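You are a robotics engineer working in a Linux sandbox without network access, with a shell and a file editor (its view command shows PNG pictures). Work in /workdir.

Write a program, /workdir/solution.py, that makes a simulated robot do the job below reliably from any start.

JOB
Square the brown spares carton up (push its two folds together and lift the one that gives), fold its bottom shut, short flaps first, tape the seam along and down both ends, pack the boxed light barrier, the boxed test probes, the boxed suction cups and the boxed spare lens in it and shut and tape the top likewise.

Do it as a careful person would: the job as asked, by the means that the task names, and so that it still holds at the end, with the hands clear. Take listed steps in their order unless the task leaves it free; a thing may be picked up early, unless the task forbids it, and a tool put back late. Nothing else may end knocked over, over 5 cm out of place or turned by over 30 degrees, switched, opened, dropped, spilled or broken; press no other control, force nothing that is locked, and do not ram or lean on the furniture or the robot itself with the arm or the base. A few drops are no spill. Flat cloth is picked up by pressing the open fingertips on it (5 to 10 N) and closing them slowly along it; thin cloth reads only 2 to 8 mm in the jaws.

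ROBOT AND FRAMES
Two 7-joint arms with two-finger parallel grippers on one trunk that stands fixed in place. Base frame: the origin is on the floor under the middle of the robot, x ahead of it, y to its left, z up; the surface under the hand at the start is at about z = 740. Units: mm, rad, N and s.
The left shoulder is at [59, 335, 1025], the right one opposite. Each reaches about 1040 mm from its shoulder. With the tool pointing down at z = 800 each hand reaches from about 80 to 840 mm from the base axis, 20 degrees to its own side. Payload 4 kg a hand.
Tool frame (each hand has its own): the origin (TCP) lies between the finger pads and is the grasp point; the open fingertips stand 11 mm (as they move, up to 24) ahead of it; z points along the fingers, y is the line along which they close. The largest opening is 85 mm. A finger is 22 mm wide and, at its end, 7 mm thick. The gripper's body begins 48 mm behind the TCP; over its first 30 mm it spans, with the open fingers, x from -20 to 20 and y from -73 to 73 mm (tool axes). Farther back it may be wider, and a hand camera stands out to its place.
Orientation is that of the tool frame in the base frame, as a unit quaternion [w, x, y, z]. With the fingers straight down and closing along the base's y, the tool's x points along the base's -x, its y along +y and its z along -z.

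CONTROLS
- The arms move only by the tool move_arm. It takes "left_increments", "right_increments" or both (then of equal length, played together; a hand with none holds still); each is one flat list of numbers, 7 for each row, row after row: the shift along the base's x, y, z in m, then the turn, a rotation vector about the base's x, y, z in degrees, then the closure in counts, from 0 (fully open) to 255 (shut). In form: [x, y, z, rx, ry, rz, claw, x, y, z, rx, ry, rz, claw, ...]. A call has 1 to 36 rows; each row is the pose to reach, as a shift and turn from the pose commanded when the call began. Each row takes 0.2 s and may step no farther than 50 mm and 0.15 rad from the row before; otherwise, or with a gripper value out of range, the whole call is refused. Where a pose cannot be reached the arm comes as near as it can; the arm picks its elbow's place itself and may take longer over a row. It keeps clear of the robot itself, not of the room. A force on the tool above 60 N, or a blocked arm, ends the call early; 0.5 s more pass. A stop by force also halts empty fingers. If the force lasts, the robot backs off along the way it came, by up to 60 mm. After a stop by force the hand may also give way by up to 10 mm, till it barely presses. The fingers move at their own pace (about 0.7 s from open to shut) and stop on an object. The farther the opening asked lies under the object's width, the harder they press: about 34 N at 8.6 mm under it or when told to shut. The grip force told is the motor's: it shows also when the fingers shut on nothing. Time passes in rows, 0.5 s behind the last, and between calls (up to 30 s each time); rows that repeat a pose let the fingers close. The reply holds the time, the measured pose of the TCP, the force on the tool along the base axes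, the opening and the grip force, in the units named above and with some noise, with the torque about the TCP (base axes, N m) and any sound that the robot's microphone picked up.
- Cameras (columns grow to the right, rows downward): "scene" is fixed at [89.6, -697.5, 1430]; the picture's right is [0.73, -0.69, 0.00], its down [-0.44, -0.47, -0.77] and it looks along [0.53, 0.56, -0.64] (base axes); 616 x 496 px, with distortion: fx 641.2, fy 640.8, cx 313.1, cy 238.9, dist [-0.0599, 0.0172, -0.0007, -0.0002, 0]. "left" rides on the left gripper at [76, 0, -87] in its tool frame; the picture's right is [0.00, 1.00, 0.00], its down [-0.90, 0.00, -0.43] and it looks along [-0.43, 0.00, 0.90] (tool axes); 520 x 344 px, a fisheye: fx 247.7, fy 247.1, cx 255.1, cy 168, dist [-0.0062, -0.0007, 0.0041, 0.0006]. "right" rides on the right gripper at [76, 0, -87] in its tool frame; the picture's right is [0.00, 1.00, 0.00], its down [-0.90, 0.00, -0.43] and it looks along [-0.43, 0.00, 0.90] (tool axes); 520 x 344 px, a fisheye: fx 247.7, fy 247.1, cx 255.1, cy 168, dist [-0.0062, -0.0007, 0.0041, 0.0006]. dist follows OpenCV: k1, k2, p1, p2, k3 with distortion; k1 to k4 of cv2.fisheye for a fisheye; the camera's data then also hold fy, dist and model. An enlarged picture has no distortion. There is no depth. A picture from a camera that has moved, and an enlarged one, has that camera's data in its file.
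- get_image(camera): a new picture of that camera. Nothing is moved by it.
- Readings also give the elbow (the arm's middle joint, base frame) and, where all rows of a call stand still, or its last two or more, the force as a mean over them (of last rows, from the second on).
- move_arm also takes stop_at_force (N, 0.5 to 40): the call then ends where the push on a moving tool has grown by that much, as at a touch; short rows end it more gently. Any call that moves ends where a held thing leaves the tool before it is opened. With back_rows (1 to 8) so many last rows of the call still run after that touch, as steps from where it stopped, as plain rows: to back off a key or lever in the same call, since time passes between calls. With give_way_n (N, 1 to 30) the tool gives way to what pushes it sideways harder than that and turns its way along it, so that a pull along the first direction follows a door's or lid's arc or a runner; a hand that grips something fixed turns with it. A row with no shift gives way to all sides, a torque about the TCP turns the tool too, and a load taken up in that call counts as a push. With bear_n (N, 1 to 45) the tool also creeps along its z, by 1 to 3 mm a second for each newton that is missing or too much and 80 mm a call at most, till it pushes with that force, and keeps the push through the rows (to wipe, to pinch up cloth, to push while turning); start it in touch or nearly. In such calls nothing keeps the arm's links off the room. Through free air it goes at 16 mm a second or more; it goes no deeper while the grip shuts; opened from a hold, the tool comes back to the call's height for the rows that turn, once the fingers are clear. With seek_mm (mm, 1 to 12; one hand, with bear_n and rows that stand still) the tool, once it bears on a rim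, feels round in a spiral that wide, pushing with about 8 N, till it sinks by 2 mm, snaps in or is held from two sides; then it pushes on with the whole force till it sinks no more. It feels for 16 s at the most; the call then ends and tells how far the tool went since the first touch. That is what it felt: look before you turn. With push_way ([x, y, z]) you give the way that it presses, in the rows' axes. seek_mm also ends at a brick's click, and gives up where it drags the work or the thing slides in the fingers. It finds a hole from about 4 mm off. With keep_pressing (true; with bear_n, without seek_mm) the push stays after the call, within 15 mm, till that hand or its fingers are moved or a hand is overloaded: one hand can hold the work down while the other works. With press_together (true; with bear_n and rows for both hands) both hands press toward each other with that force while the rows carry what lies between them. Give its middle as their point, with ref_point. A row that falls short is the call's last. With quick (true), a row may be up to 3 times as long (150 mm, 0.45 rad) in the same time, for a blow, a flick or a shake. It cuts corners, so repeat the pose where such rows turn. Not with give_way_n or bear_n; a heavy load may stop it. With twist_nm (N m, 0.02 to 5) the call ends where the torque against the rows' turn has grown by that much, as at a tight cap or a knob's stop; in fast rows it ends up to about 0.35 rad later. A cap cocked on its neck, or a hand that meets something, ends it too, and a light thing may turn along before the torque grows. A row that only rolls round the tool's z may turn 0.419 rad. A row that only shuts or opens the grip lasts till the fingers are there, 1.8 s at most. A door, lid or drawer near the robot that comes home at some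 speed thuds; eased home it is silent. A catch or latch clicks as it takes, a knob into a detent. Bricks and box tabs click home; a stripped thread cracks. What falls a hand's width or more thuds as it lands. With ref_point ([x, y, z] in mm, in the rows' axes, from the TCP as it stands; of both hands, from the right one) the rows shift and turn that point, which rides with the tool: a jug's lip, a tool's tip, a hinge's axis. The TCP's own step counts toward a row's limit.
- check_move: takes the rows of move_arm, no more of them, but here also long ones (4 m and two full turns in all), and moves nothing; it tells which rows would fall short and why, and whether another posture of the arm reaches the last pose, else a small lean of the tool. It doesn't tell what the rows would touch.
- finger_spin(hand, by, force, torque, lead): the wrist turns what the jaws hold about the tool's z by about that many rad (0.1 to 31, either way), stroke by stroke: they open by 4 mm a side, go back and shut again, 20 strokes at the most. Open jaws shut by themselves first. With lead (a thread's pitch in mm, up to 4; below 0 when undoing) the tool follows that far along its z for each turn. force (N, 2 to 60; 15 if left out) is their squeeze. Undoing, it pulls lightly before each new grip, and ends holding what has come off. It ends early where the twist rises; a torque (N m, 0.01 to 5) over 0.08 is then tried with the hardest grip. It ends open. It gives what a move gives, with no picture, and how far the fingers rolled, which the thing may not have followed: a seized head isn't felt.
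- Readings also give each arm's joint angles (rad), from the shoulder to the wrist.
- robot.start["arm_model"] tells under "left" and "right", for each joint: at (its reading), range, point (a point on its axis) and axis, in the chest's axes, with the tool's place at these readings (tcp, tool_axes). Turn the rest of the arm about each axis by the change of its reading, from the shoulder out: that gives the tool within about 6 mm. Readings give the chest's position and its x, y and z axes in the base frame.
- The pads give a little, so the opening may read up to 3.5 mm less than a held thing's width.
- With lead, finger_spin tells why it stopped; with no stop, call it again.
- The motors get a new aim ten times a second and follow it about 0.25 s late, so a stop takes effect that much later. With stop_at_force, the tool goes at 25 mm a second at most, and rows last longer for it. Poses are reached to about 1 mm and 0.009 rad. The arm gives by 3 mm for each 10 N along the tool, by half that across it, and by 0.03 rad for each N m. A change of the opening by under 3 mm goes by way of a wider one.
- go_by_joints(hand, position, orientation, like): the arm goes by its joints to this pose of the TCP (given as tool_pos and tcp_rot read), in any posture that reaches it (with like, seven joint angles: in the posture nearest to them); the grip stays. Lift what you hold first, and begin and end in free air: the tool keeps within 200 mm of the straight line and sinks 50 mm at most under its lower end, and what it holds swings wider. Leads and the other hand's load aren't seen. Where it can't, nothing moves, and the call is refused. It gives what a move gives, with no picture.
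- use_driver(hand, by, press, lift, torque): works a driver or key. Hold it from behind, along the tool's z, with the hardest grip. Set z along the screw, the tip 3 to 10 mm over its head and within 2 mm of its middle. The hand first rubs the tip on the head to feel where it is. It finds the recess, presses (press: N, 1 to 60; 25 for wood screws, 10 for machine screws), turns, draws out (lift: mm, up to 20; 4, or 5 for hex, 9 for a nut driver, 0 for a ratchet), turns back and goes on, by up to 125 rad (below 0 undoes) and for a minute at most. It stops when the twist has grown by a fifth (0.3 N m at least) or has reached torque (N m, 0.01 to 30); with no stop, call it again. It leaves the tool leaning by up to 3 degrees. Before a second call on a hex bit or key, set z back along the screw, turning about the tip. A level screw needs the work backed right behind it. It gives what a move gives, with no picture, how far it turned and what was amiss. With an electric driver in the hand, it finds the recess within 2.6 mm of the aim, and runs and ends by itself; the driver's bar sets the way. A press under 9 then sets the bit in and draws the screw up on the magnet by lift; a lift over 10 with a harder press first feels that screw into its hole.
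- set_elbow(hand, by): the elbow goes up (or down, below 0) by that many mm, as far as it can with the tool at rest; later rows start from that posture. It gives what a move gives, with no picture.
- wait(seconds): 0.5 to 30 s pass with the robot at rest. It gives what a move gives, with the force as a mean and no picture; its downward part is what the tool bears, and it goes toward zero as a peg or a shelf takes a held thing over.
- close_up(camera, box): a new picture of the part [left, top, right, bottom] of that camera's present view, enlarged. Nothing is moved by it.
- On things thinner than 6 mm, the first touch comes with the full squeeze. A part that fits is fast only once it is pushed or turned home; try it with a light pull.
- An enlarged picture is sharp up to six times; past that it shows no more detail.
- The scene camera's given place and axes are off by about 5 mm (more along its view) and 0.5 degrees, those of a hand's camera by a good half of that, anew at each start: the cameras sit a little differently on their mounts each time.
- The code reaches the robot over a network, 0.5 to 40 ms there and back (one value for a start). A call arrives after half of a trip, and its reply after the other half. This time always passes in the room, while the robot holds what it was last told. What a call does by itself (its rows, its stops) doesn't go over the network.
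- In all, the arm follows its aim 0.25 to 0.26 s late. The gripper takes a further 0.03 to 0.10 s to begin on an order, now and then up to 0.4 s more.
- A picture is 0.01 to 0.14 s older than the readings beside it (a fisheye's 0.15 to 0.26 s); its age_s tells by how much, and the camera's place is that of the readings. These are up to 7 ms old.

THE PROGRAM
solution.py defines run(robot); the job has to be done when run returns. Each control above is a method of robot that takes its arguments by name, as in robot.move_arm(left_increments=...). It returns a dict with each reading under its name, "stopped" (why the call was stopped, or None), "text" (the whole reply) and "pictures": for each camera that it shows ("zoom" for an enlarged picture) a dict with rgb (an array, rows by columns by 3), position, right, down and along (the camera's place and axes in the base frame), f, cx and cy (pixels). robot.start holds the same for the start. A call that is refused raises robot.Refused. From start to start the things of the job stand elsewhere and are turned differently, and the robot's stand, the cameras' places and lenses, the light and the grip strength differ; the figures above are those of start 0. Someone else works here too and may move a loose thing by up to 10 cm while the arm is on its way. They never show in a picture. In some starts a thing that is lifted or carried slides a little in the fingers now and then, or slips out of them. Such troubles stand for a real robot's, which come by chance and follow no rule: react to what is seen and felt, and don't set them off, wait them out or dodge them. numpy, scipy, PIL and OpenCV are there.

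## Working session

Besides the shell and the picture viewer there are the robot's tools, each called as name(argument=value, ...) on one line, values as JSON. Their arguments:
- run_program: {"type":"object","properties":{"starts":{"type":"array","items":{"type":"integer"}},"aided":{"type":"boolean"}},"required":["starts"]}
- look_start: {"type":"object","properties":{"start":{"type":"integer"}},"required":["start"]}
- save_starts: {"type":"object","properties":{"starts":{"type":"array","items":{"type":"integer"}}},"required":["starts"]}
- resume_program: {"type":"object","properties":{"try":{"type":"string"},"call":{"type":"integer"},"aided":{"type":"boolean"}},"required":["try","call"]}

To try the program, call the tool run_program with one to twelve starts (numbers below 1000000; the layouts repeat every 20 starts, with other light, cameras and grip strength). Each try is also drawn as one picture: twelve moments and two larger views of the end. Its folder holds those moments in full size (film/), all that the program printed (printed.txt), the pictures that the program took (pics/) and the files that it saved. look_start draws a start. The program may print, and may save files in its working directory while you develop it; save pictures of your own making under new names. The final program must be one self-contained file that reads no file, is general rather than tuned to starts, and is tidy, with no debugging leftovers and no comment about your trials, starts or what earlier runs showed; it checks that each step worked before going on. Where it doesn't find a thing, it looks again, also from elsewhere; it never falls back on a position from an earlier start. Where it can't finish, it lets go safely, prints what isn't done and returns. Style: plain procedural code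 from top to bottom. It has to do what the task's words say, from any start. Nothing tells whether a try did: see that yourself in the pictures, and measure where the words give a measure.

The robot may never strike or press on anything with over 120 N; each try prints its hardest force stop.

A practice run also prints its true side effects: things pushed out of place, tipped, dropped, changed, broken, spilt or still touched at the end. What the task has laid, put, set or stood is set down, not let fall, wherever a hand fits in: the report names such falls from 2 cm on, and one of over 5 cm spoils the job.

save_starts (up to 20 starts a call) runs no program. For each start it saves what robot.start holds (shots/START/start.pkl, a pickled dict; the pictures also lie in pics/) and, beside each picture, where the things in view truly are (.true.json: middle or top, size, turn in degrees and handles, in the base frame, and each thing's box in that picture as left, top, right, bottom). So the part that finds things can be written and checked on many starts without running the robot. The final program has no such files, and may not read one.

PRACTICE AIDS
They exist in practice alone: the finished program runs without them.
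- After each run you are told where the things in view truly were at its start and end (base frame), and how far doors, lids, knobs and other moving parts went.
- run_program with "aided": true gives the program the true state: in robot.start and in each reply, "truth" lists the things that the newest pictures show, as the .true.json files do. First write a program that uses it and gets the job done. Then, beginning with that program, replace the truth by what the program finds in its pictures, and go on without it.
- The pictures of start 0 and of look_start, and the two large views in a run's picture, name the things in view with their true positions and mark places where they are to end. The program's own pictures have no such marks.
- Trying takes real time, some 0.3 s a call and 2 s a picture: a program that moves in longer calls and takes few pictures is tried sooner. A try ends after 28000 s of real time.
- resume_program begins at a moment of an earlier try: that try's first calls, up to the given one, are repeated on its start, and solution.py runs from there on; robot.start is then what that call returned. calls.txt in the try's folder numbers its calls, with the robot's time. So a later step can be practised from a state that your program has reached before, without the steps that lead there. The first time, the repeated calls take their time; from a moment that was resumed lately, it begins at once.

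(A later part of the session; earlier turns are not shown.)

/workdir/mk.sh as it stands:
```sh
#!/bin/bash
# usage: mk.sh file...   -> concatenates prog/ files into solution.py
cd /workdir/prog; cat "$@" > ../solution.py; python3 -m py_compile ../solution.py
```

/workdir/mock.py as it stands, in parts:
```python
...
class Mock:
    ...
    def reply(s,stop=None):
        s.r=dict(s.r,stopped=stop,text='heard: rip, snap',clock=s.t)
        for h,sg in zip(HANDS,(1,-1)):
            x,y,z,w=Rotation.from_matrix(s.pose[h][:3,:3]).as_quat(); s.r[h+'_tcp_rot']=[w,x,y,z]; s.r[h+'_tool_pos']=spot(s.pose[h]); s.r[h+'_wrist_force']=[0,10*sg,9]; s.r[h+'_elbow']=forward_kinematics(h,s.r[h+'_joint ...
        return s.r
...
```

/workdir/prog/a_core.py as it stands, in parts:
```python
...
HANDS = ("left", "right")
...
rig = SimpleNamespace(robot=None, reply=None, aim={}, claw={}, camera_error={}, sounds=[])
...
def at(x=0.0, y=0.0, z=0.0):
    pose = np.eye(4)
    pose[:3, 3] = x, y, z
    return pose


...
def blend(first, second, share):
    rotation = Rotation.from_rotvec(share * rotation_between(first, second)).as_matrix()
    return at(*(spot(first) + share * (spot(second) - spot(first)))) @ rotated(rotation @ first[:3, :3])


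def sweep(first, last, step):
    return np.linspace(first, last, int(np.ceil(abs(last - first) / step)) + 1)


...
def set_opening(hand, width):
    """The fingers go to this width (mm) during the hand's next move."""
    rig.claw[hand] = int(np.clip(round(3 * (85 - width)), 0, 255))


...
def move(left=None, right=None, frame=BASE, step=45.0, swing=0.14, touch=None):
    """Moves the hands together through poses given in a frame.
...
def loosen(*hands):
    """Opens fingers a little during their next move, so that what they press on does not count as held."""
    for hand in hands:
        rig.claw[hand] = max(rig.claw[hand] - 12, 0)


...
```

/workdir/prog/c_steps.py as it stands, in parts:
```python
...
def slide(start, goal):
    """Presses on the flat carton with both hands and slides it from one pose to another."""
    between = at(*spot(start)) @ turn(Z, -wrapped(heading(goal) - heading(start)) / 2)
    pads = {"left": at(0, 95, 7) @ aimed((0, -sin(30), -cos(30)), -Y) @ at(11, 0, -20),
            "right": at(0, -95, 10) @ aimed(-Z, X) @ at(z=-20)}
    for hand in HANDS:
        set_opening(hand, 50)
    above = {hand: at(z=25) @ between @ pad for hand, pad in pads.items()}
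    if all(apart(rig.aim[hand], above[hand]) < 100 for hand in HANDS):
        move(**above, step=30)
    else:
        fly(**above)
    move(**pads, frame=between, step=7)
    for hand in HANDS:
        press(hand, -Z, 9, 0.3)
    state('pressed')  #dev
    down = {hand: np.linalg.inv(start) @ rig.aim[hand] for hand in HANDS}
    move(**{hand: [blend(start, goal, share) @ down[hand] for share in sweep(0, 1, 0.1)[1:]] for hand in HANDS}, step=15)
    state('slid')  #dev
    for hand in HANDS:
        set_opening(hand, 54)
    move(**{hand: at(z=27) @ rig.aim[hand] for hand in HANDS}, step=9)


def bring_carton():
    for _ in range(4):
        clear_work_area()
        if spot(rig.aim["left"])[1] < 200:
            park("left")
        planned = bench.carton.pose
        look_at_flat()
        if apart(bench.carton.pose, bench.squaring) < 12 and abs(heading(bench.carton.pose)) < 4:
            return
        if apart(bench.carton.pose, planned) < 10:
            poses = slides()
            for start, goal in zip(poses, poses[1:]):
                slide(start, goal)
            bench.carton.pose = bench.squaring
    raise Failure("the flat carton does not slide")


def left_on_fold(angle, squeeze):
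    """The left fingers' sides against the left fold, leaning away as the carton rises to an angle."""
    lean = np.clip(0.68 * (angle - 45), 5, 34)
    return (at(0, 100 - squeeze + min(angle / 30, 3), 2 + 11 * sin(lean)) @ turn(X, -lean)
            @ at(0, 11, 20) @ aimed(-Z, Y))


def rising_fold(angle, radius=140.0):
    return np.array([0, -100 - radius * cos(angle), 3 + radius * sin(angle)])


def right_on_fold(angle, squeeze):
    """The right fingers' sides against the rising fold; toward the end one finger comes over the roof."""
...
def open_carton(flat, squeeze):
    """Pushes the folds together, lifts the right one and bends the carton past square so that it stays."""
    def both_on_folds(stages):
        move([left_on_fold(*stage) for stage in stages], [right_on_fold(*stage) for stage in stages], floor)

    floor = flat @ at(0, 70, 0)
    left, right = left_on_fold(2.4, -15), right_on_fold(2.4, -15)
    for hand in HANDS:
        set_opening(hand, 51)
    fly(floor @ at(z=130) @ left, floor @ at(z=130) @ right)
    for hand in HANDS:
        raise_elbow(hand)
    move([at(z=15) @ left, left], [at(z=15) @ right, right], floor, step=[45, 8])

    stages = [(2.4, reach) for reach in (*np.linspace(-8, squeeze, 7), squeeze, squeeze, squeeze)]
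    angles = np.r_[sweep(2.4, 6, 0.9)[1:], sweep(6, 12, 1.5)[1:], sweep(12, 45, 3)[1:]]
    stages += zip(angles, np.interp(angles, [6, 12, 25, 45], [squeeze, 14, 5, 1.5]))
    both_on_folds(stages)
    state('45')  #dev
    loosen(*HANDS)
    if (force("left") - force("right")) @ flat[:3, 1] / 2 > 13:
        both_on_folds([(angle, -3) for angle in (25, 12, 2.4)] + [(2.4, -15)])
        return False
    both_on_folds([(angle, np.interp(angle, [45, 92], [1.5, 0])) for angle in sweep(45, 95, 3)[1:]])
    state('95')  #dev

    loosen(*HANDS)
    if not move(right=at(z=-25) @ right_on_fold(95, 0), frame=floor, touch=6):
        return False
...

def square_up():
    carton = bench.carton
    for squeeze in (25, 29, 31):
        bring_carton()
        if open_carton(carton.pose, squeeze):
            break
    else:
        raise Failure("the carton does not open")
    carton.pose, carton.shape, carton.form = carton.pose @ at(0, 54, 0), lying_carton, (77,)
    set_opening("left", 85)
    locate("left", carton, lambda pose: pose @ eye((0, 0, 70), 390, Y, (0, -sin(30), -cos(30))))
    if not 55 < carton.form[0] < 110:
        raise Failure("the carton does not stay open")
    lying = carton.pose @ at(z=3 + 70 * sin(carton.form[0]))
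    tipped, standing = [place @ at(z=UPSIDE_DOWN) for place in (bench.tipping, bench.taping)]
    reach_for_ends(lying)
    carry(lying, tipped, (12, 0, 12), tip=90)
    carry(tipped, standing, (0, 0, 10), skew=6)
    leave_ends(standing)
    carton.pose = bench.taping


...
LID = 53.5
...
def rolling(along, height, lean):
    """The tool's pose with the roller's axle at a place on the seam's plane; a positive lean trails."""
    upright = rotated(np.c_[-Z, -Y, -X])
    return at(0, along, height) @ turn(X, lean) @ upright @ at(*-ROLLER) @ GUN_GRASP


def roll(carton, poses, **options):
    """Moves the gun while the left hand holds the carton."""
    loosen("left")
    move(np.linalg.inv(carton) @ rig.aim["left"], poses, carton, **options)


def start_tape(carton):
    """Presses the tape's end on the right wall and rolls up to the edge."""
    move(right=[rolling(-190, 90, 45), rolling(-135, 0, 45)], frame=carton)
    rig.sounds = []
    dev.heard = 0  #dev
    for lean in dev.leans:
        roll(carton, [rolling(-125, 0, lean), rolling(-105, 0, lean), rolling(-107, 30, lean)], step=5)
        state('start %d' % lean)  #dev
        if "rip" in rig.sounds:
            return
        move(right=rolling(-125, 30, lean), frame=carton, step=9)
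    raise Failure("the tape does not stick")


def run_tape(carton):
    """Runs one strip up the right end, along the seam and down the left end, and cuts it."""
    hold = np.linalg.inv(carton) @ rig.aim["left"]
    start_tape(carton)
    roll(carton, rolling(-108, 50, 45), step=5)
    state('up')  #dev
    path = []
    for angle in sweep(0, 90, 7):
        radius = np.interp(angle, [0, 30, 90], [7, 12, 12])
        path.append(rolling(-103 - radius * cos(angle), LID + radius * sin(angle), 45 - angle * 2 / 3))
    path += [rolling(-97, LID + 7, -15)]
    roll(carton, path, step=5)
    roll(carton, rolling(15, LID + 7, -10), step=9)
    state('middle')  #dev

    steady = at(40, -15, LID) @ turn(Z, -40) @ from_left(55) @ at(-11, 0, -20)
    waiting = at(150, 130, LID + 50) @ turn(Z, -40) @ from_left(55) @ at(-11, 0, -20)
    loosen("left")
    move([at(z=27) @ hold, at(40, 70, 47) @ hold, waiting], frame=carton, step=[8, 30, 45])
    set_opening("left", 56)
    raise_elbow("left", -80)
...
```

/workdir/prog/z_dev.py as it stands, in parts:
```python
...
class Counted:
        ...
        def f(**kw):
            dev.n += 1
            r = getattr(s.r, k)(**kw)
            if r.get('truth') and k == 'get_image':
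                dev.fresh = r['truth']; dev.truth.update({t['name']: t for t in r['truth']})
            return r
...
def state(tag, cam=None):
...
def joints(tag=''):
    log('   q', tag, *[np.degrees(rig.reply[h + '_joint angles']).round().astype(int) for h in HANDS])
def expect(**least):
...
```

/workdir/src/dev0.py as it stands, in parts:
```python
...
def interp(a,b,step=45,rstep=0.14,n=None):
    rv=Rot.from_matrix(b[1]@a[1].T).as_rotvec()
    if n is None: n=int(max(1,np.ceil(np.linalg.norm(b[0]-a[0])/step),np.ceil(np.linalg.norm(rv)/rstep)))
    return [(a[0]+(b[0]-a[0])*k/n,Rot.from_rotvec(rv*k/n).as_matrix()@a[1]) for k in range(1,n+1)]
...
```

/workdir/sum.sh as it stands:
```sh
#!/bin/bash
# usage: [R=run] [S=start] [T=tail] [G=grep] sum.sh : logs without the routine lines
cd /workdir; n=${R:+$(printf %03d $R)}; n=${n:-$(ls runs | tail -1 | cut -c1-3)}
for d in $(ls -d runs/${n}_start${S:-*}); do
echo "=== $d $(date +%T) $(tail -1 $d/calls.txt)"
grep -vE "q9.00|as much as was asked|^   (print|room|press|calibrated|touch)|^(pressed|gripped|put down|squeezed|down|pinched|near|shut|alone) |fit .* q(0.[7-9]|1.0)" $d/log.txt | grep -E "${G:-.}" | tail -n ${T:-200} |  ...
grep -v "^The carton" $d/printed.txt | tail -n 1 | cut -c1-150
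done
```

View /workdir/v/a.png

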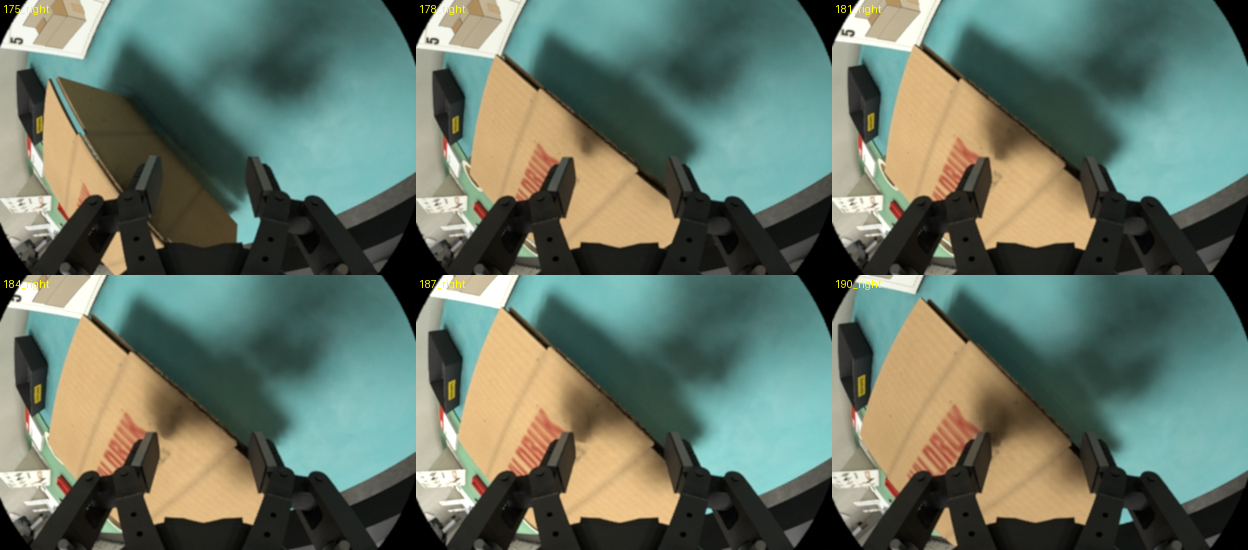

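```bash
cd /workdir; cat > ed.py <<'E'
# edit helper: with F('prog/x.py') as f: f.sub(a,b); f.between(a,b,new)
class F:
    def __init__(s,p): s.p='/workdir/'+p; s.s=open(s.p).read()
    def __enter__(s): return s
    def __exit__(s,t,*a):
        if not t: open(s.p,'w').write(s.s)
    def sub(s,a,b): assert a in s.s,a; s.s=s.s.replace(a,b)
    def between(s,a,b,new): i=s.s.index(a); j=s.s.index(b,i) if b else len(s.s); s.s=s.s[:i]+new+s.s[j:]
E
python3 - <<'E'
from ed import F
with F('prog/c_steps.py') as f:
    f.between('    move(**pads, frame=between, step=7)','def bring_carton','''    paths = {}
    for hand, pad in pads.items():
        path = [blend(start, goal, share) @ np.linalg.inv(start) @ between @ pad for share in sweep(0, 1, 0.1)]
        paths[hand] = path + [at(z=27) @ path[-1]]
    move(**paths, step=[7] + [22] * 10 + [9])


''')
    f.sub("set_opening(hand, 51)","set_opening(hand, 47)")
    f.sub("(25, 29, 31)","(27, 29, 29)")
    f.between('''    loosen(*HANDS)
    if not move(right=at(z=-25)''','def square_up','''    left, right = left_on_fold(95, 0), right_on_fold(95, 0)
    stages = [(95, 5), (95, 11), (95, 17)] + [(95, 19)] * 3
    stages += [(angle, np.interp(angle, [110, 134], [19, 14])) for angle in sweep(95, 134, 4.5)]
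    stages += [(angle, np.interp(angle, [80, 100, 134], [5, 10, 14])) for angle in sweep(134, 80, 6)]
    path = [at(*(rising_fold(angle) - rising_fold(95) - depth * Z)) @ right for angle, depth in stages]
    path += [at(0, -15, 15) @ path[-1], at(0, -90, 150) @ path[-1]]
    away = [left] * 4 + [at(0, 25, 20) @ left] + [at(0, 25 + 25 * k, 20 + 34 * k) @ left for k in range(1, 6)]
    loosen(*HANDS)
    move(away, path, floor)
    return True


''')
    f.sub('''    move(np.linalg.inv(carton) @ rig.aim["left"], poses, carton, **options)''','''    move(np.linalg.inv(carton) @ rig.aim["left"] @ at(z=1), poses, carton, **options)''')
    f.sub('''    roll(carton, rolling(-108, 50, 45), step=5)
    state('up')  #dev
    path = []
''','''    path = [rolling(-108, 50, 45)]
''')
    f.sub("roll(carton, path, step=5)\n    roll(carton, rolling(15, LID + 7, -10), step=9)","roll(carton, path, step=10)\n    state('corner')  #dev\n    roll(carton, rolling(15, LID + 7, -10), step=9)")
    f.sub("roll(carton, path, step=5)\n    roll(carton, rolling(107, 0, -52), step=5)","roll(carton, path + [rolling(107, 0, -52)], step=[10] * len(path) + [5])")
    f.sub("[rolling(-125, 0, lean), rolling(-105, 0, lean), rolling(-107, 30, lean)], step=5)","[rolling(-125, 0, lean), rolling(-105, 0, lean), rolling(-107, 30, lean)], step=[20, 5, 5])")
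with F('prog/z_dev.py') as f:
    f.sub("np.degrees(rig.reply[h + '_joint angles']).round().astype(int)","np.degrees(rig.reply[h + '_joint angles']).round().astype(int)")
E
./mk.sh a_core.py b_vision.py c_steps.py z_dev.py; python3 mock.py 0 | grep -v "^The carton"; grep -n "q " /tmp/mock/log.txt | head -2
```

```text
0 t627 #330 [('left', 'J7', 'go_to_look'), ('left', 'J7', 'grip'), ('left', 'J7', 'lower_into_carton'), ('right', 'near', 'return_gun')]
43:   q  [  24   34   -7  118 -106   38  -32] [-60   5   3 123 -53  56 -69]
49:   q  [ 11  58  -3  47 -49  94 -68] [-63 -67 -62 102 -43  58  19]
```

run_program(starts=[24,21,26,34], aided=true)

```text
start 24: the program ran to its end; ended at 452 s after 236 calls; force stops 0; side effects: none; picture: runs/048_start24/film.png
truly, at the start (base frame, mm): brown spares carton middle [453.0, -171.0, 742.0], turned -79.0 degrees; boxed light barrier middle [315.0, 10.0, 756.0], turned -53.0 degrees; brown spares carton inside top [409.0, -180.0, 813.0], turned -79.0 degrees; boxed test probes middle [457.0, 158.0, 753.0], turned 103.0 degrees; boxed suction cups middle [507.0, 38.0, 757.0], turned -11.0 degrees; boxed spare lens middle [637.0, 83.0, 760.0], turned -53.0 degrees; brown spares carton back wall middle [479.0, -308.0, 751.0], turned to 178.0 degrees (shut 90.0, open 0.0); brown spares carton back top flap middle [564.0, -292.0, 751.0], turned to 0.0 degrees (shut 90.0, open 0.0); brown spares carton right wall middle [485.0, -338.0, 744.0], turned to 2.0 degrees (shut 90.0, open 0.0); brown spares carton back bottom flap middle [394.0, -325.0, 751.0], turned to 0.0 degrees (shut 90.0, open 0.0); brown spares carton right top flap middle [566.0, -322.0, 744.0], turned to -0.0 degrees (shut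 90.0, open 0.0); brown spares carton left wall middle [447.0, -141.0, 748.0], turned to 2.0 degrees (shut 90.0, open 0.0); brown spares carton right bottom flap middle [404.0, -354.0, 744.0], turned to -0.0 degrees (shut 90.0, open 0.0); brown spares carton front top flap middle [537.0, -155.0, 742.0], turned to 0.0 degrees (shut 90.0, open 0.0); brown spares carton left top flap middle [528.0, -126.0, 748.0], turned to 0.0 degrees (shut 90.0, open 0.0); brown spares carton front bottom flap middle [368.0, -187.0, 742.0], turned to 0.0 degrees (shut 90.0, open 0.0)
truly, at the end (base frame, mm): brown spares carton middle [523.0, -176.0, 792.0], turned -81.0 degrees; boxed light barrier middle [295.0, 9.0, 756.0], turned 74.0 degrees; brown spares carton inside top [452.0, -187.0, 748.0], turned -81.0 degrees; boxed test probes middle [457.0, 158.0, 753.0], turned 103.0 degrees; boxed suction cups middle [550.0, 133.0, 757.0], turned -11.0 degrees; boxed spare lens middle [637.0, 83.0, 760.0], turned -53.0 degrees; brown spares carton back top flap middle [382.0, -202.0, 879.0], turned to 0.9 degrees (shut 90.0, open 0.0); brown spares carton front top flap middle [524.0, -176.0, 879.0], turned to -0.5 degrees (shut 90.0, open 0.0); brown spares carton right top flap middle [468.0, -290.0, 875.0], turned to -0.0 degrees (shut 90.0, open 0.0); brown spares carton left top flap middle [437.0, -89.0, 875.0], turned to 0.0 degrees (shut 90.0, open 0.0); brown spares carton back wall middle [382.0, -202.0, 792.0], turned to 91.6 degrees (shut 90.0, open 0.0); brown spares carton right wall middle [468.0, -290.0, 792.0], turned to 88.4 degrees (shut 90.0, open 0.0); brown spares carton left wall middle [437.0, -89.0, 792.0], turned to 88.4 degrees (shut 90.0, open 0.0);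 brown spares carton back bottom flap middle [417.0, -197.0, 742.0], turned to 90.1 degrees (shut 90.0, open 0.0); brown spares carton front bottom flap middle [488.0, -182.0, 742.0], turned to 90.2 degrees (shut 90.0, open 0.0); brown spares carton left bottom flap middle [443.0, -124.0, 746.0], turned to 89.8 degrees (shut 90.0, open 0.0)
truly, parts that move: brown spares carton back wall turns from 90 (shut) to 0 (open) degrees: 178 at the start, 82.9 to 178 on the way, 91.6 at the end; brown spares carton back top flap turns from 90 (shut) to 0 (open) degrees: 0 at the start, -2.4 to 2.7 on the way, 0.9 at the end; brown spares carton right wall turns from 90 (shut) to 0 (open) degrees: 2 at the start, 2 to 97.1 on the way, 88.4 at the end; brown spares carton back bottom flap turns from 90 (shut) to 0 (open) degrees: 0 at the start, 0 to 90.3 on the way, 90.1 at the end; brown spares carton right top flap turns from 90 (shut) to 0 (open) degrees: -0 at the start, -0 to -0 on the way, -0 at the end; brown spares carton left wall turns from 90 (shut) to 0 (open) degrees: 2 at the start, 2 to 97.1 on the way, 88.4 at the end; brown spares carton right bottom flap turns from 90 (shut) to 0 (open) degrees: -0 at the start, -0 to 91.9 on the way, 89.8 at the end; brown spares carton front top flap turns from 90 (shut) to 0 (open) degrees: 0 at the start, -1.7 to 1.9 on the way, -0.5 at the end
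Stopped: the boxed light barrier does not go in. Not done: pack the boxes, fold the top shut, tape the top.

start 21: the program ran to its end; ended at 278 s after 169 calls; force stops 0; side effects: sp carton back bottom is still touched; sp carton front bottom is still touched; picture: runs/048_start21/film.png
truly, at the start (base frame, mm): brown spares carton middle [406.0, -206.0, 742.0], turned -74.0 degrees; boxed light barrier middle [523.0, 174.0, 756.0], turned 17.0 degrees; brown spares carton inside top [363.0, -219.0, 813.0], turned -74.0 degrees; boxed test probes middle [375.0, -1.0, 753.0], turned 136.0 degrees; boxed suction cups middle [492.0, 66.0, 757.0], turned 0.0 degrees; boxed spare lens middle [488.0, -38.0, 760.0], turned -153.0 degrees; brown spares carton right wall middle [453.0, -370.0, 744.0], turned to 2.0 degrees (shut 90.0, open 0.0); brown spares carton back wall middle [444.0, -341.0, 751.0], turned to 178.0 degrees (shut 90.0, open 0.0); brown spares carton right top flap middle [532.0, -347.0, 744.0], turned to -0.0 degrees (shut 90.0, open 0.0); brown spares carton back top flap middle [527.0, -317.0, 751.0], turned to 0.0 degrees (shut 90.0, open 0.0); brown spares carton right bottom flap middle [373.0, -392.0, 744.0], turned to -0.0 degrees (shut 90.0, open 0.0); red tape gun middle [489.0, -566.0, 769.0], turned 10.0 degrees; brown spares carton back bottom flap middle [361.0, -365.0, 751.0], turned to 0.0 degrees (shut 90.0, open 0.0); brown spares carton left wall middle [397.0, -177.0, 748.0], turned to 2.0 degrees (shut 90.0, open 0.0); brown spares carton left top flap middle [477.0, -155.0, 748.0], turned to 0.0 degrees (shut 90.0, open 0.0); cream tape roll middle [380.0, 260.0, 764.0], turned -90.0 degrees
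truly, at the end (base frame, mm): brown spares carton middle [396.0, -217.0, 861.0], turned -74.0 degrees; brown spares carton inside top [465.0, -197.0, 906.0], turned -74.0 degrees; boxed test probes middle [371.0, 37.0, 753.0], turned 136.0 degrees; boxed suction cups middle [561.0, 85.0, 757.0], turned 0.0 degrees; boxed spare lens middle [424.0, 125.0, 760.0], turned -153.0 degrees; brown spares carton left bottom flap middle [446.0, -135.0, 908.0], turned to 90.0 degrees (shut 90.0, open 0.0); brown spares carton left wall middle [438.0, -101.0, 861.0], turned to 88.4 degrees (shut 90.0, open 0.0); brown spares carton front bottom flap middle [430.0, -207.0, 912.0], turned to 90.3 degrees (shut 90.0, open 0.0); brown spares carton back bottom flap middle [501.0, -191.0, 912.0], turned to 89.8 degrees (shut 90.0, open 0.0); brown spares carton back wall middle [535.0, -181.0, 861.0], turned to 91.6 degrees (shut 90.0, open 0.0); brown spares carton right bottom flap middle [484.0, -262.0, 908.0], turned to 90.0 degrees (shut 90.0, open 0.0); brown spares carton left top flap middle [438.0, -101.0, 779.0], turned to 0.0 degrees (shut 90.0, open 0.0); red tape gun middle [489.0, -566.0, 769.0], turned 10.0 degrees; brown spares carton front top flap middle [393.0, -217.0, 775.0], turned to -4.2 degrees (shut 90.0, open 0.0); brown spares carton back top flap middle [533.0, -182.0, 775.0], turned to 4.1 degrees (shut 90.0, open 0.0); brown spares carton right wall middle [493.0, -297.0, 861.0], turned to 88.4 degrees (shut 90.0, open 0.0)
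truly, parts that move: brown spares carton right wall turns from 90 (shut) to 0 (open) degrees: 2 at the start, 2 to 98.7 on the way, 88.4 at the end; brown spares carton back wall turns from 90 (shut) to 0 (open) degrees: 178 at the start, 81.3 to 178 on the way, 91.6 at the end; brown spares carton right top flap turns from 90 (shut) to 0 (open) degrees: -0 at the start, -0 to -0 on the way, -0 at the end; brown spares carton back top flap turns from 90 (shut) to 0 (open) degrees: 0 at the start, -0.3 to 4.1 on the way, 4.1 at the end; brown spares carton right bottom flap turns from 90 (shut) to 0 (open) degrees: -0 at the start, -0 to 93.1 on the way, 90 at the end; brown spares carton back bottom flap turns from 90 (shut) to 0 (open) degrees: 0 at the start, 0 to 89.8 on the way, 89.8 at the end; brown spares carton left wall turns from 90 (shut) to 0 (open) degrees: 2 at the start, 2 to 98.7 on the way, 88.4 at the end; brown spares carton left top flap turns from 90 (shut) to 0 (open) degrees: 0 at the start, 0 to 0 on the way, 0 at the end
Stopped: right hand out of reach, approached as far as the arm can: row 1 (row 1: joint 1 at its end (1 is at the shoulder); short by 13.0 mm and 0.122 rad). Not done: tape the bottom, turn the carton over, pack the boxes, fold the top shut, tape the top.

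start 26: the program ran to its end; ended at 375 s after 207 calls; force stops 0; side effects: sp carton back bottom is still touched; sp gun is still touched; picture: runs/048_start26/film.png
truly, at the start (base frame, mm): brown spares carton middle [381.0, -188.0, 742.0], turned 0.0 degrees; boxed light barrier middle [230.0, 56.0, 756.0], turned 88.0 degrees; brown spares carton inside top [381.0, -232.0, 813.0], turned 0.0 degrees; boxed test probes middle [436.0, 71.0, 753.0], turned -71.0 degrees; boxed suction cups middle [357.0, 75.0, 757.0], turned 101.0 degrees; boxed spare lens middle [561.0, 163.0, 760.0], turned 80.0 degrees; brown spares carton back bottom flap middle [521.0, -273.0, 751.0], turned to 0.0 degrees (shut 90.0, open 0.0); red tape gun middle [389.0, -516.0, 769.0], turned 10.0 degrees; brown spares carton front bottom flap middle [381.0, -274.0, 742.0], turned to 0.0 degrees (shut 90.0, open 0.0); brown spares carton back wall middle [521.0, -187.0, 751.0], turned to 178.0 degrees (shut 90.0, open 0.0); brown spares carton left bottom flap middle [351.0, -270.0, 748.0], turned to 0.0 degrees (shut 90.0, open 0.0); cream tape roll middle [550.0, 300.0, 764.0], turned -90.0 degrees; brown spares carton back top flap middle [520.0, -101.0, 751.0], turned to 0.0 degrees (shut 90.0, open 0.0); leaflet middle [734.0, -165.0, 873.0], turned -85.0 degrees; brown spares carton front top flap middle [381.0, -101.0, 742.0], turned to 0.0 degrees (shut 90.0, open 0.0); brown spares carton left top flap middle [350.0, -105.0, 748.0], turned to 0.0 degrees (shut 90.0, open 0.0)
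truly, at the end (base frame, mm): brown spares carton middle [386.0, -231.0, 861.0], turned -69.0 degrees; boxed light barrier middle [230.0, 56.0, 756.0], turned 88.0 degrees; brown spares carton inside top [453.0, -206.0, 906.0], turned -69.0 degrees; boxed test probes middle [560.0, 75.0, 753.0], turned -67.0 degrees; boxed suction cups middle [357.0, 75.0, 757.0], turned 101.0 degrees; boxed spare lens middle [561.0, 163.0, 760.0], turned 80.0 degrees; brown spares carton back bottom flap middle [488.0, -197.0, 912.0], turned to 90.3 degrees (shut 90.0, open 0.0); brown spares carton back wall middle [521.0, -184.0, 861.0], turned to 91.7 degrees (shut 90.0, open 0.0); red tape gun middle [404.0, -24.0, 1056.0], turned -76.0 degrees; brown spares carton right bottom flap middle [478.0, -269.0, 908.0], turned to 90.0 degrees (shut 90.0, open 0.0); brown spares carton front bottom flap middle [419.0, -219.0, 912.0], turned to 90.1 degrees (shut 90.0, open 0.0); brown spares carton left bottom flap middle [429.0, -146.0, 908.0], turned to 90.0 degrees (shut 90.0, open 0.0); brown spares carton right wall middle [490.0, -303.0, 861.0], turned to 88.3 degrees (shut 90.0, open 0.0); brown spares carton left wall middle [418.0, -112.0, 861.0], turned to 88.3 degrees (shut 90.0, open 0.0); brown spares carton back top flap middle [521.0, -184.0, 775.0], turned to 0.2 degrees (shut 90.0, open 0.0); brown spares carton right top flap middle [489.0, -303.0, 779.0], turned to -0.0 degrees (shut 90.0, open 0.0)
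truly, parts that move: brown spares carton back bottom flap turns from 90 (shut) to 0 (open) degrees: 0 at the start, 0 to 90.4 on the way, 90.3 at the end; brown spares carton front bottom flap turns from 90 (shut) to 0 (open) degrees: 0 at the start, 0 to 90.3 on the way, 90.1 at the end; brown spares carton back wall turns from 90 (shut) to 0 (open) degrees: 178 at the start, 82.5 to 178 on the way, 91.7 at the end; brown spares carton left bottom flap turns from 90 (shut) to 0 (open) degrees: 0 at the start, 0 to 96.7 on the way, 90 at the end; brown spares carton back top flap turns from 90 (shut) to 0 (open) degrees: 0 at the start, -2.6 to 2.1 on the way, 0.2 at the end; brown spares carton front top flap turns from 90 (shut) to 0 (open) degrees: 0 at the start, -3.7 to 1.5 on the way, -0.9 at the end; brown spares carton left top flap turns from 90 (shut) to 0 (open) degrees: 0 at the start, 0 to 0.4 on the way, 0.2 at the end; brown spares carton left wall turns from 90 (shut) to 0 (open) degrees: 2 at the start, 2 to 97.5 on the way, 88.3 at the end
Stopped: stopped in row 2 (left hand): the arm was blocked; the commanded pose is now the measured one. Not done: tape the bottom, turn the carton over, pack the boxes, fold the top shut, tape the top.

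start 34: the program ran to its end; ended at 353 s after 190 calls; force stops 0; side effects: sp gun is still touched; picture: runs/048_start34/film.png
truly, at the start (base frame, mm): brown spares carton middle [397.0, -17.0, 742.0], turned -104.0 degrees; boxed light barrier middle [277.0, 192.0, 756.0], turned -119.0 degrees; brown spares carton inside top [354.0, -6.0, 813.0], turned -104.0 degrees; boxed test probes middle [397.0, 262.0, 753.0], turned -151.0 degrees; boxed suction cups middle [475.0, 162.0, 757.0], turned 31.0 degrees; boxed spare lens middle [513.0, 257.0, 760.0], turned 149.0 degrees; cream tape roll middle [550.0, 400.0, 764.0], turned -90.0 degrees; brown spares carton front top flap middle [480.0, -38.0, 742.0], turned to 0.0 degrees (shut 90.0, open 0.0); brown spares carton left top flap middle [484.0, -8.0, 748.0], turned to 0.0 degrees (shut 90.0, open 0.0); leaflet middle [749.0, -64.0, 873.0], turned -93.0 degrees; brown spares carton back top flap middle [446.0, -174.0, 751.0], turned to 0.0 degrees (shut 90.0, open 0.0); brown spares carton left wall middle [404.0, 13.0, 748.0], turned to 2.0 degrees (shut 90.0, open 0.0); brown spares carton back wall middle [362.0, -152.0, 751.0], turned to 178.0 degrees (shut 90.0, open 0.0); cream tape roll middle [280.0, 410.0, 764.0], turned -90.0 degrees; brown spares carton left bottom flap middle [324.0, 33.0, 748.0], turned to 0.0 degrees (shut 90.0, open 0.0); brown spares carton front bottom flap middle [313.0, 5.0, 742.0], turned to 0.0 degrees (shut 90.0, open 0.0)
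truly, at the end (base frame, mm): brown spares carton middle [389.0, -186.0, 861.0], turned -72.0 degrees; boxed light barrier middle [277.0, 192.0, 756.0], turned -119.0 degrees; brown spares carton inside top [458.0, -163.0, 906.0], turned -72.0 degrees; boxed test probes middle [397.0, 262.0, 753.0], turned -151.0 degrees; boxed suction cups middle [370.0, 174.0, 757.0], turned 35.0 degrees; boxed spare lens middle [513.0, 257.0, 760.0], turned 149.0 degrees; red tape gun middle [399.0, -424.0, 833.0], turned 34.0 degrees; brown tape roll middle [310.0, -610.0, 764.0], turned -90.0 degrees; brown tape roll middle [530.0, -610.0, 764.0], turned -90.0 degrees; brown spares carton right wall middle [490.0, -261.0, 861.0], turned to 89.0 degrees (shut 90.0, open 0.0); brown spares carton right top flap middle [490.0, -261.0, 779.0], turned to 0.0 degrees (shut 90.0, open 0.0); brown spares carton right bottom flap middle [479.0, -227.0, 908.0], turned to 90.0 degrees (shut 90.0, open 0.0); brown spares carton front top flap middle [389.0, -186.0, 775.0], turned to -0.0 degrees (shut 90.0, open 0.0); brown spares carton front bottom flap middle [423.0, -175.0, 912.0], turned to 90.3 degrees (shut 90.0, open 0.0); brown spares carton left bottom flap middle [437.0, -102.0, 908.0], turned to 90.0 degrees (shut 90.0, open 0.0); brown spares carton left wall middle [426.0, -67.0, 861.0], turned to 89.0 degrees (shut 90.0, open 0.0)
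truly, parts that move: brown spares carton front top flap turns from 90 (shut) to 0 (open) degrees: 0 at the start, -2.1 to 2 on the way, -0 at the end; brown spares carton left top flap turns from 90 (shut) to 0 (open) degrees: 0 at the start, 0 to 0 on the way, 0 at the end; brown spares carton back top flap turns from 90 (shut) to 0 (open) degrees: 0 at the start, -0.1 to 3.1 on the way, 0.6 at the end; brown spares carton left wall turns from 90 (shut) to 0 (open) degrees: 2 at the start, 2 to 94.5 on the way, 89 at the end; brown spares carton back wall turns from 90 (shut) to 0 (open) degrees: 178 at the start, 85.5 to 178 on the way, 91 at the end; brown spares carton left bottom flap turns from 90 (shut) to 0 (open) degrees: 0 at the start, 0 to 95.8 on the way, 90 at the end; brown spares carton front bottom flap turns from 90 (shut) to 0 (open) degrees: 0 at the start, 0 to 90.3 on the way, 90.3 at the end; brown spares carton back bottom flap turns from 90 (shut) to 0 (open) degrees: 0 at the start, 0 to 90.3 on the way, 90.3 at the end
Stopped: right hand out of reach, approached as far as the arm can: row 1 (row 1: joint 2, 6, 7 at its end (1 is at the shoulder); short by 15.0 mm and 0.017 rad). Not done: tape the bottom, turn the carton over, pack the boxes, fold the top shut, tape the top.
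```

```bash
cd /workdir; ./sum.sh
```

```text
=== runs/048_start21 07:07:56 169 278.2 s get_image
VARIANT 1
STEP find the things
 plan 716 [470 -260] [470 -260] [450 -190]
STEP square the carton up
45 t169 #112 [464, -191, 742] -89 0 lw=44 F [1 3 0] [-0 -6 2] w 48 47 
95 t174 #114 [459, -191, 748] -90 3 lw=99 F [-0 3 5] [-0 -0 0] w 52 52 
STEP fold the bottom shut
shorts t232 #141 [386, -217, 861] -77 90 lb=94 lw=90 rb=93 F [-0 -1 1] [-0 -0 4] w 60 86 
52 t246 #149 [385, -217, 861] -75 90 bb=51 lb=94 lw=88 rb=93 F [0 0 -0] [0 -2 4] w 4 86 
held t265 #156 [393, -217, 861] -74 90 bb=90 fb=90 lb=90 lw=88 rb=90 F [-2 3 16] [0 0 -0] w 56 85 
STEP tape the bottom
 stop: right hand out of reach, row 5 (row 5: joint 1 at its end ; short by 13 mm and 0.122 rad) F [-2 3 14] [0 -0 -0]
 stop: right hand out of reach, row 1 (row 1: joint 1 at its end ; short by 12 mm and 0.122 rad) F [-1 2 13] [0 0 1 ]
 stop: right hand out of reach, row 1 (row 1: joint 1 at its end ; short by 13 mm and 0.122 rad) F [-2 1 27] [-0 0 0]
FAILED t278 #169 [396, -217, 861] -74 90 bb=90 bt=4 fb=90 ft=-4 lb=90 lw=88 rb=90 F [-2 1 27] [-0 0 0] w 57 52 
 q right hand out of reach, row 1 (row 1: joint 1 at its end ; short by 13 mm and 0.122 rad) [26 33 -10 119 -118 34 -26] [-175 -52 -89 120 -82 85 -56]
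Stopped: right hand out of reach, approached as far as the arm can: row 1 (row 1: joint 1 at its end (1 is at the shoulder); short by 13.0 mm and 0.12
=== runs/048_start24 07:07:56 236 451.9 s get_image
VARIANT 0
STEP find the things
 plan 664 [439 -260] [470 -260] [450 -190]
STEP square the carton up
45 t151 #98 [471, -188, 742] -89 0 lw=44 F [2 4 4] [-1 -6 3] w 48 48 
95 t156 #100 [465, -187, 748] -91 3 lw=97 F [-1 6 12 ] [-0 -2 0] w 52 52 
STEP fold the bottom shut
shorts t217 #127 [390, -227, 862] -75 90 lb=92 lw=89 rb=92 F [1 -1 2] [1 -1 5] w 60 85 
52 t230 #135 [392, -227, 861] -73 90 bb=51 lb=91 lw=87 rb=91 F [0 2 0] [1 -0 3] w 4 86 
held t249 #142 [399, -230, 861] -72 90 bb=90 bt=2 fb=90 lb=90 lw=88 rb=90 F [-1 0 16] [-0 -0 0] w 56 85 
STEP tape the bottom
gun up t270 #157 F [-2 2 17] [0 0 -4] w 56 22 
 q [25 33 -14 120 -127 30 -21] [-52 10 17 118 -54 57 -69]
start 62 t280 #159 F [-2 4 15] [1 -6 -5] w 61 22 {'rip': 1}
corner t288 #160 F [-2 3 15] [0 -2 -0] w 66 22 {'rip': 2}
middle t293 #161 F [-3 6 16 ] [0 -1 5] w 69 22 {'rip': 2}
 swing 54.855816935481556
end t303 #164 F [-0 0 0 ] [0 -0 5] w 71 22 {'rip': 2}
 q [-10 65 -61 60 -3 69 -92] [-50 -44 -74 112 -13 34 2]
steady t310 #166 F [0 1 13] [-0 -0 6] w 57 22 
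 q [6 68 -58 63 -4 52 -97] [-76 -9 -138 112 59 55 -64]
last wall t316 #167 F [-0 0 14] [0 1 10] w 61 33 {'rip': 2}
cut -40 t320 #168 F [0 0 11] [0 1 11] w 65 36 
cut -30 t322 #169 F [-0 -0 13] [0 1 12] w 69 38 
cut -20 t325 #170 F [-0 2 14] [0 0 11] w 73 38 {'snap': 1}
free t332 #173 [394, -224, 861] -69 90 bb=90 fb=90 lb=90 lw=88 rb=90 F [-0 0 -0] [0 0 -4] w 81 22 
gun back t344 #177 F [0 0 -0] [0 -0 -0] w 81 52 
 q [-21 51 -64 58 -10 85 -96] [-110 79 -121 119 70 68 171]
 tape share 0.32043698
STEP turn the carton over
 stop: stopped in row 9 (left hand): the held thing left the tool;  F [-0 2 0] [0 -0 1]
 stop: stopped in row 13 (right hand): the held thing left the tool;  F [0 1 0] [1 -2 0]
STEP pack the boxes
 stop: stopped in row 7 (left hand): the held thing left the tool;  F [0 0 0] [-0 0 0]
entry t452 #235 F [-0 -0 -0] [-1 0 0 ] w 39 48 {'thud': 1}
FAILED t452 #236 [523, -176, 792] -81 90 bb=90 fb=90 lw=88 rb=90 F [-0 -0 -0] [-1 0 0 ] w 39 48 
 q the boxed light barrier does not go in [54 38 12 73 -28 52 50] [-53 17 -37 76 10 90 17]
Stopped: the boxed light barrier does not go in. Not done: pack the boxes, fold the top shut, tape the top.
=== runs/048_start26 07:07:56 207 375.4 s get_image
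VARIANT 1
STEP find the things
 plan 640 [415 -223] [470 -223] [450 -190]
STEP square the carton up
 fit t70 st probes [458 -83] -147 q0.00 err [-66 -130] 9.2
45 t188 #115 [469, -154, 742] -88 0 lw=44 F [1 4 1] [0 -5 2] w 47 47 
95 t192 #117 [465, -154, 748] -90 3 lw=98 F [-0 5 10] [0 -1 1] w 52 52 
STEP fold the bottom shut
shorts t247 #144 [384, -221, 861] -75 90 lb=93 lw=89 rb=93 F [0 0 0] [-0 -0 5 ] w 60 86 
52 t260 #152 [381, -222, 861] -74 89 bb=51 lb=97 lw=88 rb=95 F [2 0 0] [-1 0 4] w 4 86 
held t278 #159 [387, -221, 861] -73 90 bb=90 fb=90 ft=-4 lb=90 lw=88 rb=90 F [-2 1 15] [-0 -1 1 ] w 56 85 
STEP tape the bottom
 handy 0 0 5
dragged t299 #176 F [-1 0 16] [0 0 0] w 56 52 
gun up t317 #189 F [-1 1 14] [0 0 -4] w 56 22 
 q [31 32 -5 120 -120 36 -27] [-40 6 36 123 -51 65 -61]
start 18 t327 #191 F [-2 0 15] [1 -4 -4] w 60 22 {'rip': 1}
corner t336 #193 F [-1 2 14] [-0 -0 -3] w 64 22 
middle t340 #194 F [-1 3 15] [-0 0 0] w 68 22 {'rip': 3}
 swing -54.77233958722765
end t353 #198 F [0 -0 0] [0 0 -0] w 71 22 {'rip': 3}
 q [17 51 14 63 -63 91 -61] [-49 -42 -78 111 -4 37 -9]
steady t360 #200 F [-1 3 11] [0 -0 -2] w 57 22 
 q [33 55 10 65 -69 74 -64] [-95 -8 -161 112 61 60 -68]
 stop: right hand out of reach, row 5 (row 5: the arm would meet the other arm; short by 4 mm and 0.017 rad) F [-0 0 12] [-0 0 -4]
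 stop: right hand out of reach, row 4 (row 4: the arm would meet the other arm; short by 4 mm and 0.017 rad) F [-0 1 23] [-0 -0 -3]
last wall t368 #203 F [0 -6 33 ] [-9 30 33] w 62 27 
cut -40 t372 #204 F [0 -4 33] [0 0 -4] w 66 22 {'rip': 1, 'snap': 1}
 stop: right hand out of reach, row 7 (row 7: the arm would meet the other arm; short by 27 mm and 0.07 rad) F [0 -3 33] [0 0 -4]
 stop: stopped in row 2 (left hand): the arm was blocked;  F [2 0 2 ] [-0 -0 -3]
FAILED t375 #207 [386, -231, 861] -69 90 bb=90 fb=90 lb=90 lw=88 rb=90 F [2 0 2 ] [-0 -0 -3] w 69 22 
 q stopped in row 2 (left hand): the arm was blocked;  [29 55 1 66 -63 69 -66] [-78 -21 -144 103 52 59 -65]
Stopped: stopped in row 2 (left hand): the arm was blocked; the commanded pose is now the measured one. Not done: tape the bottom, turn the carton ove
=== runs/048_start34 07:07:56 190 352.9 s get_image
VARIANT 0
STEP find the things
 plan 644 [419 -123] [470 -123] [450 -148]
STEP square the carton up
 fit t82 tion cups [476 163] -138 q0.00 err [100 0] 6.3
45 t152 #98 [462, -51, 742] -89 0 lw=43 F [-1 3 0] [-0 -3 0] w 48 47 
95 t157 #100 [461, -53, 750] -95 4 lw=94 F [3 1 7] [-0 -1 1] w 44 52 
STEP fold the bottom shut
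shorts t213 #127 [385, -183, 861] -75 90 lb=94 lw=89 rb=92 F [-0 -0 1] [-0 -0 5] w 60 86 
52 t226 #135 [383, -183, 861] -75 90 bb=50 lb=96 lw=89 rb=94 F [2 0 1] [-1 -0 4] w 4 86 
held t245 #142 [388, -183, 861] -75 90 bb=90 bt=3 fb=90 lb=90 lw=89 rb=90 F [-0 1 16] [0 -1 0 ] w 57 85 
STEP tape the bottom
 handy 0 0 25
dragged t267 #159 F [-2 1 16] [-0 0 0] w 57 53 
gun up t287 #172 F [-0 1 16] [0 0 -3] w 57 22 
 q [23 31 -7 123 -114 38 -28] [-30 5 36 123 -47 71 -55]
start 62 t296 #174 F [-2 3 16] [2 -7 -5] w 60 22 {'rip': 1}
corner t304 #175 F [-0 2 16] [-0 -2 -2 ] w 64 22 {'rip': 1}
middle t308 #176 F [-1 2 14] [0 -1 5] w 68 22 {'rip': 2}
 swing 57.46217529061994
end t320 #179 F [-0 -0 0] [0 -0 2] w 71 22 {'rip': 2}
 q [-14 66 -64 59 0 75 -91] [-55 -37 -93 103 13 43 -28]
steady t326 #181 F [-0 1 12 ] [-1 -0 2] w 57 22 
 q [1 69 -62 67 0 54 -96] [-103 -14 -172 104 59 65 -68]
last wall t333 #182 F [-0 -1 14] [-1 4 -3] w 58 22 {'rip': 3}
cut -40 t336 #183 F [0 -1 14] [0 1 -4] w 65 22 {'snap': 1}
free t343 #186 [389, -186, 861] -72 90 bb=90 fb=90 lb=90 lw=89 rb=90 F [-0 0 -0] [0 0 -4] w 73 22 
 stop: right hand out of reach, row 30 (row 30: joint 2, 6, 7 at its end ; short by 21 mm and 0 rad) F [-0 -0 0] [-0 -0 -3]
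 stop: right hand out of reach, row 1 (row 1: joint 2, 6, 7 at its end ; short by 16 mm and 0.017 rad) F [0 1 -0] [0 -0 -5]
 stop: right hand out of reach, row 1 (row 1: joint 2, 6, 7 at its end ; short by 15 mm and 0.017 rad) F [0 -0 0] [-0 -0 -5]
FAILED t353 #190 [389, -186, 861] -72 90 fb=90 lb=90 lw=89 rb=90 F [0 -0 0] [-0 -0 -5] w 73 22 
 q right hand out of reach, row 1 (row 1: joint 2, 6, 7 at its end ; short by 15 mm and 0.017 rad) [-23 55 -69 53 -5 93 -96] [-78 126 -152 136 83 116 175]
Stopped: right hand out of reach, approached as far as the arm can: row 1 (row 1: joint 2, 6, 7 at its end (1 is at the shoulder); short by 15.0 mm an
```

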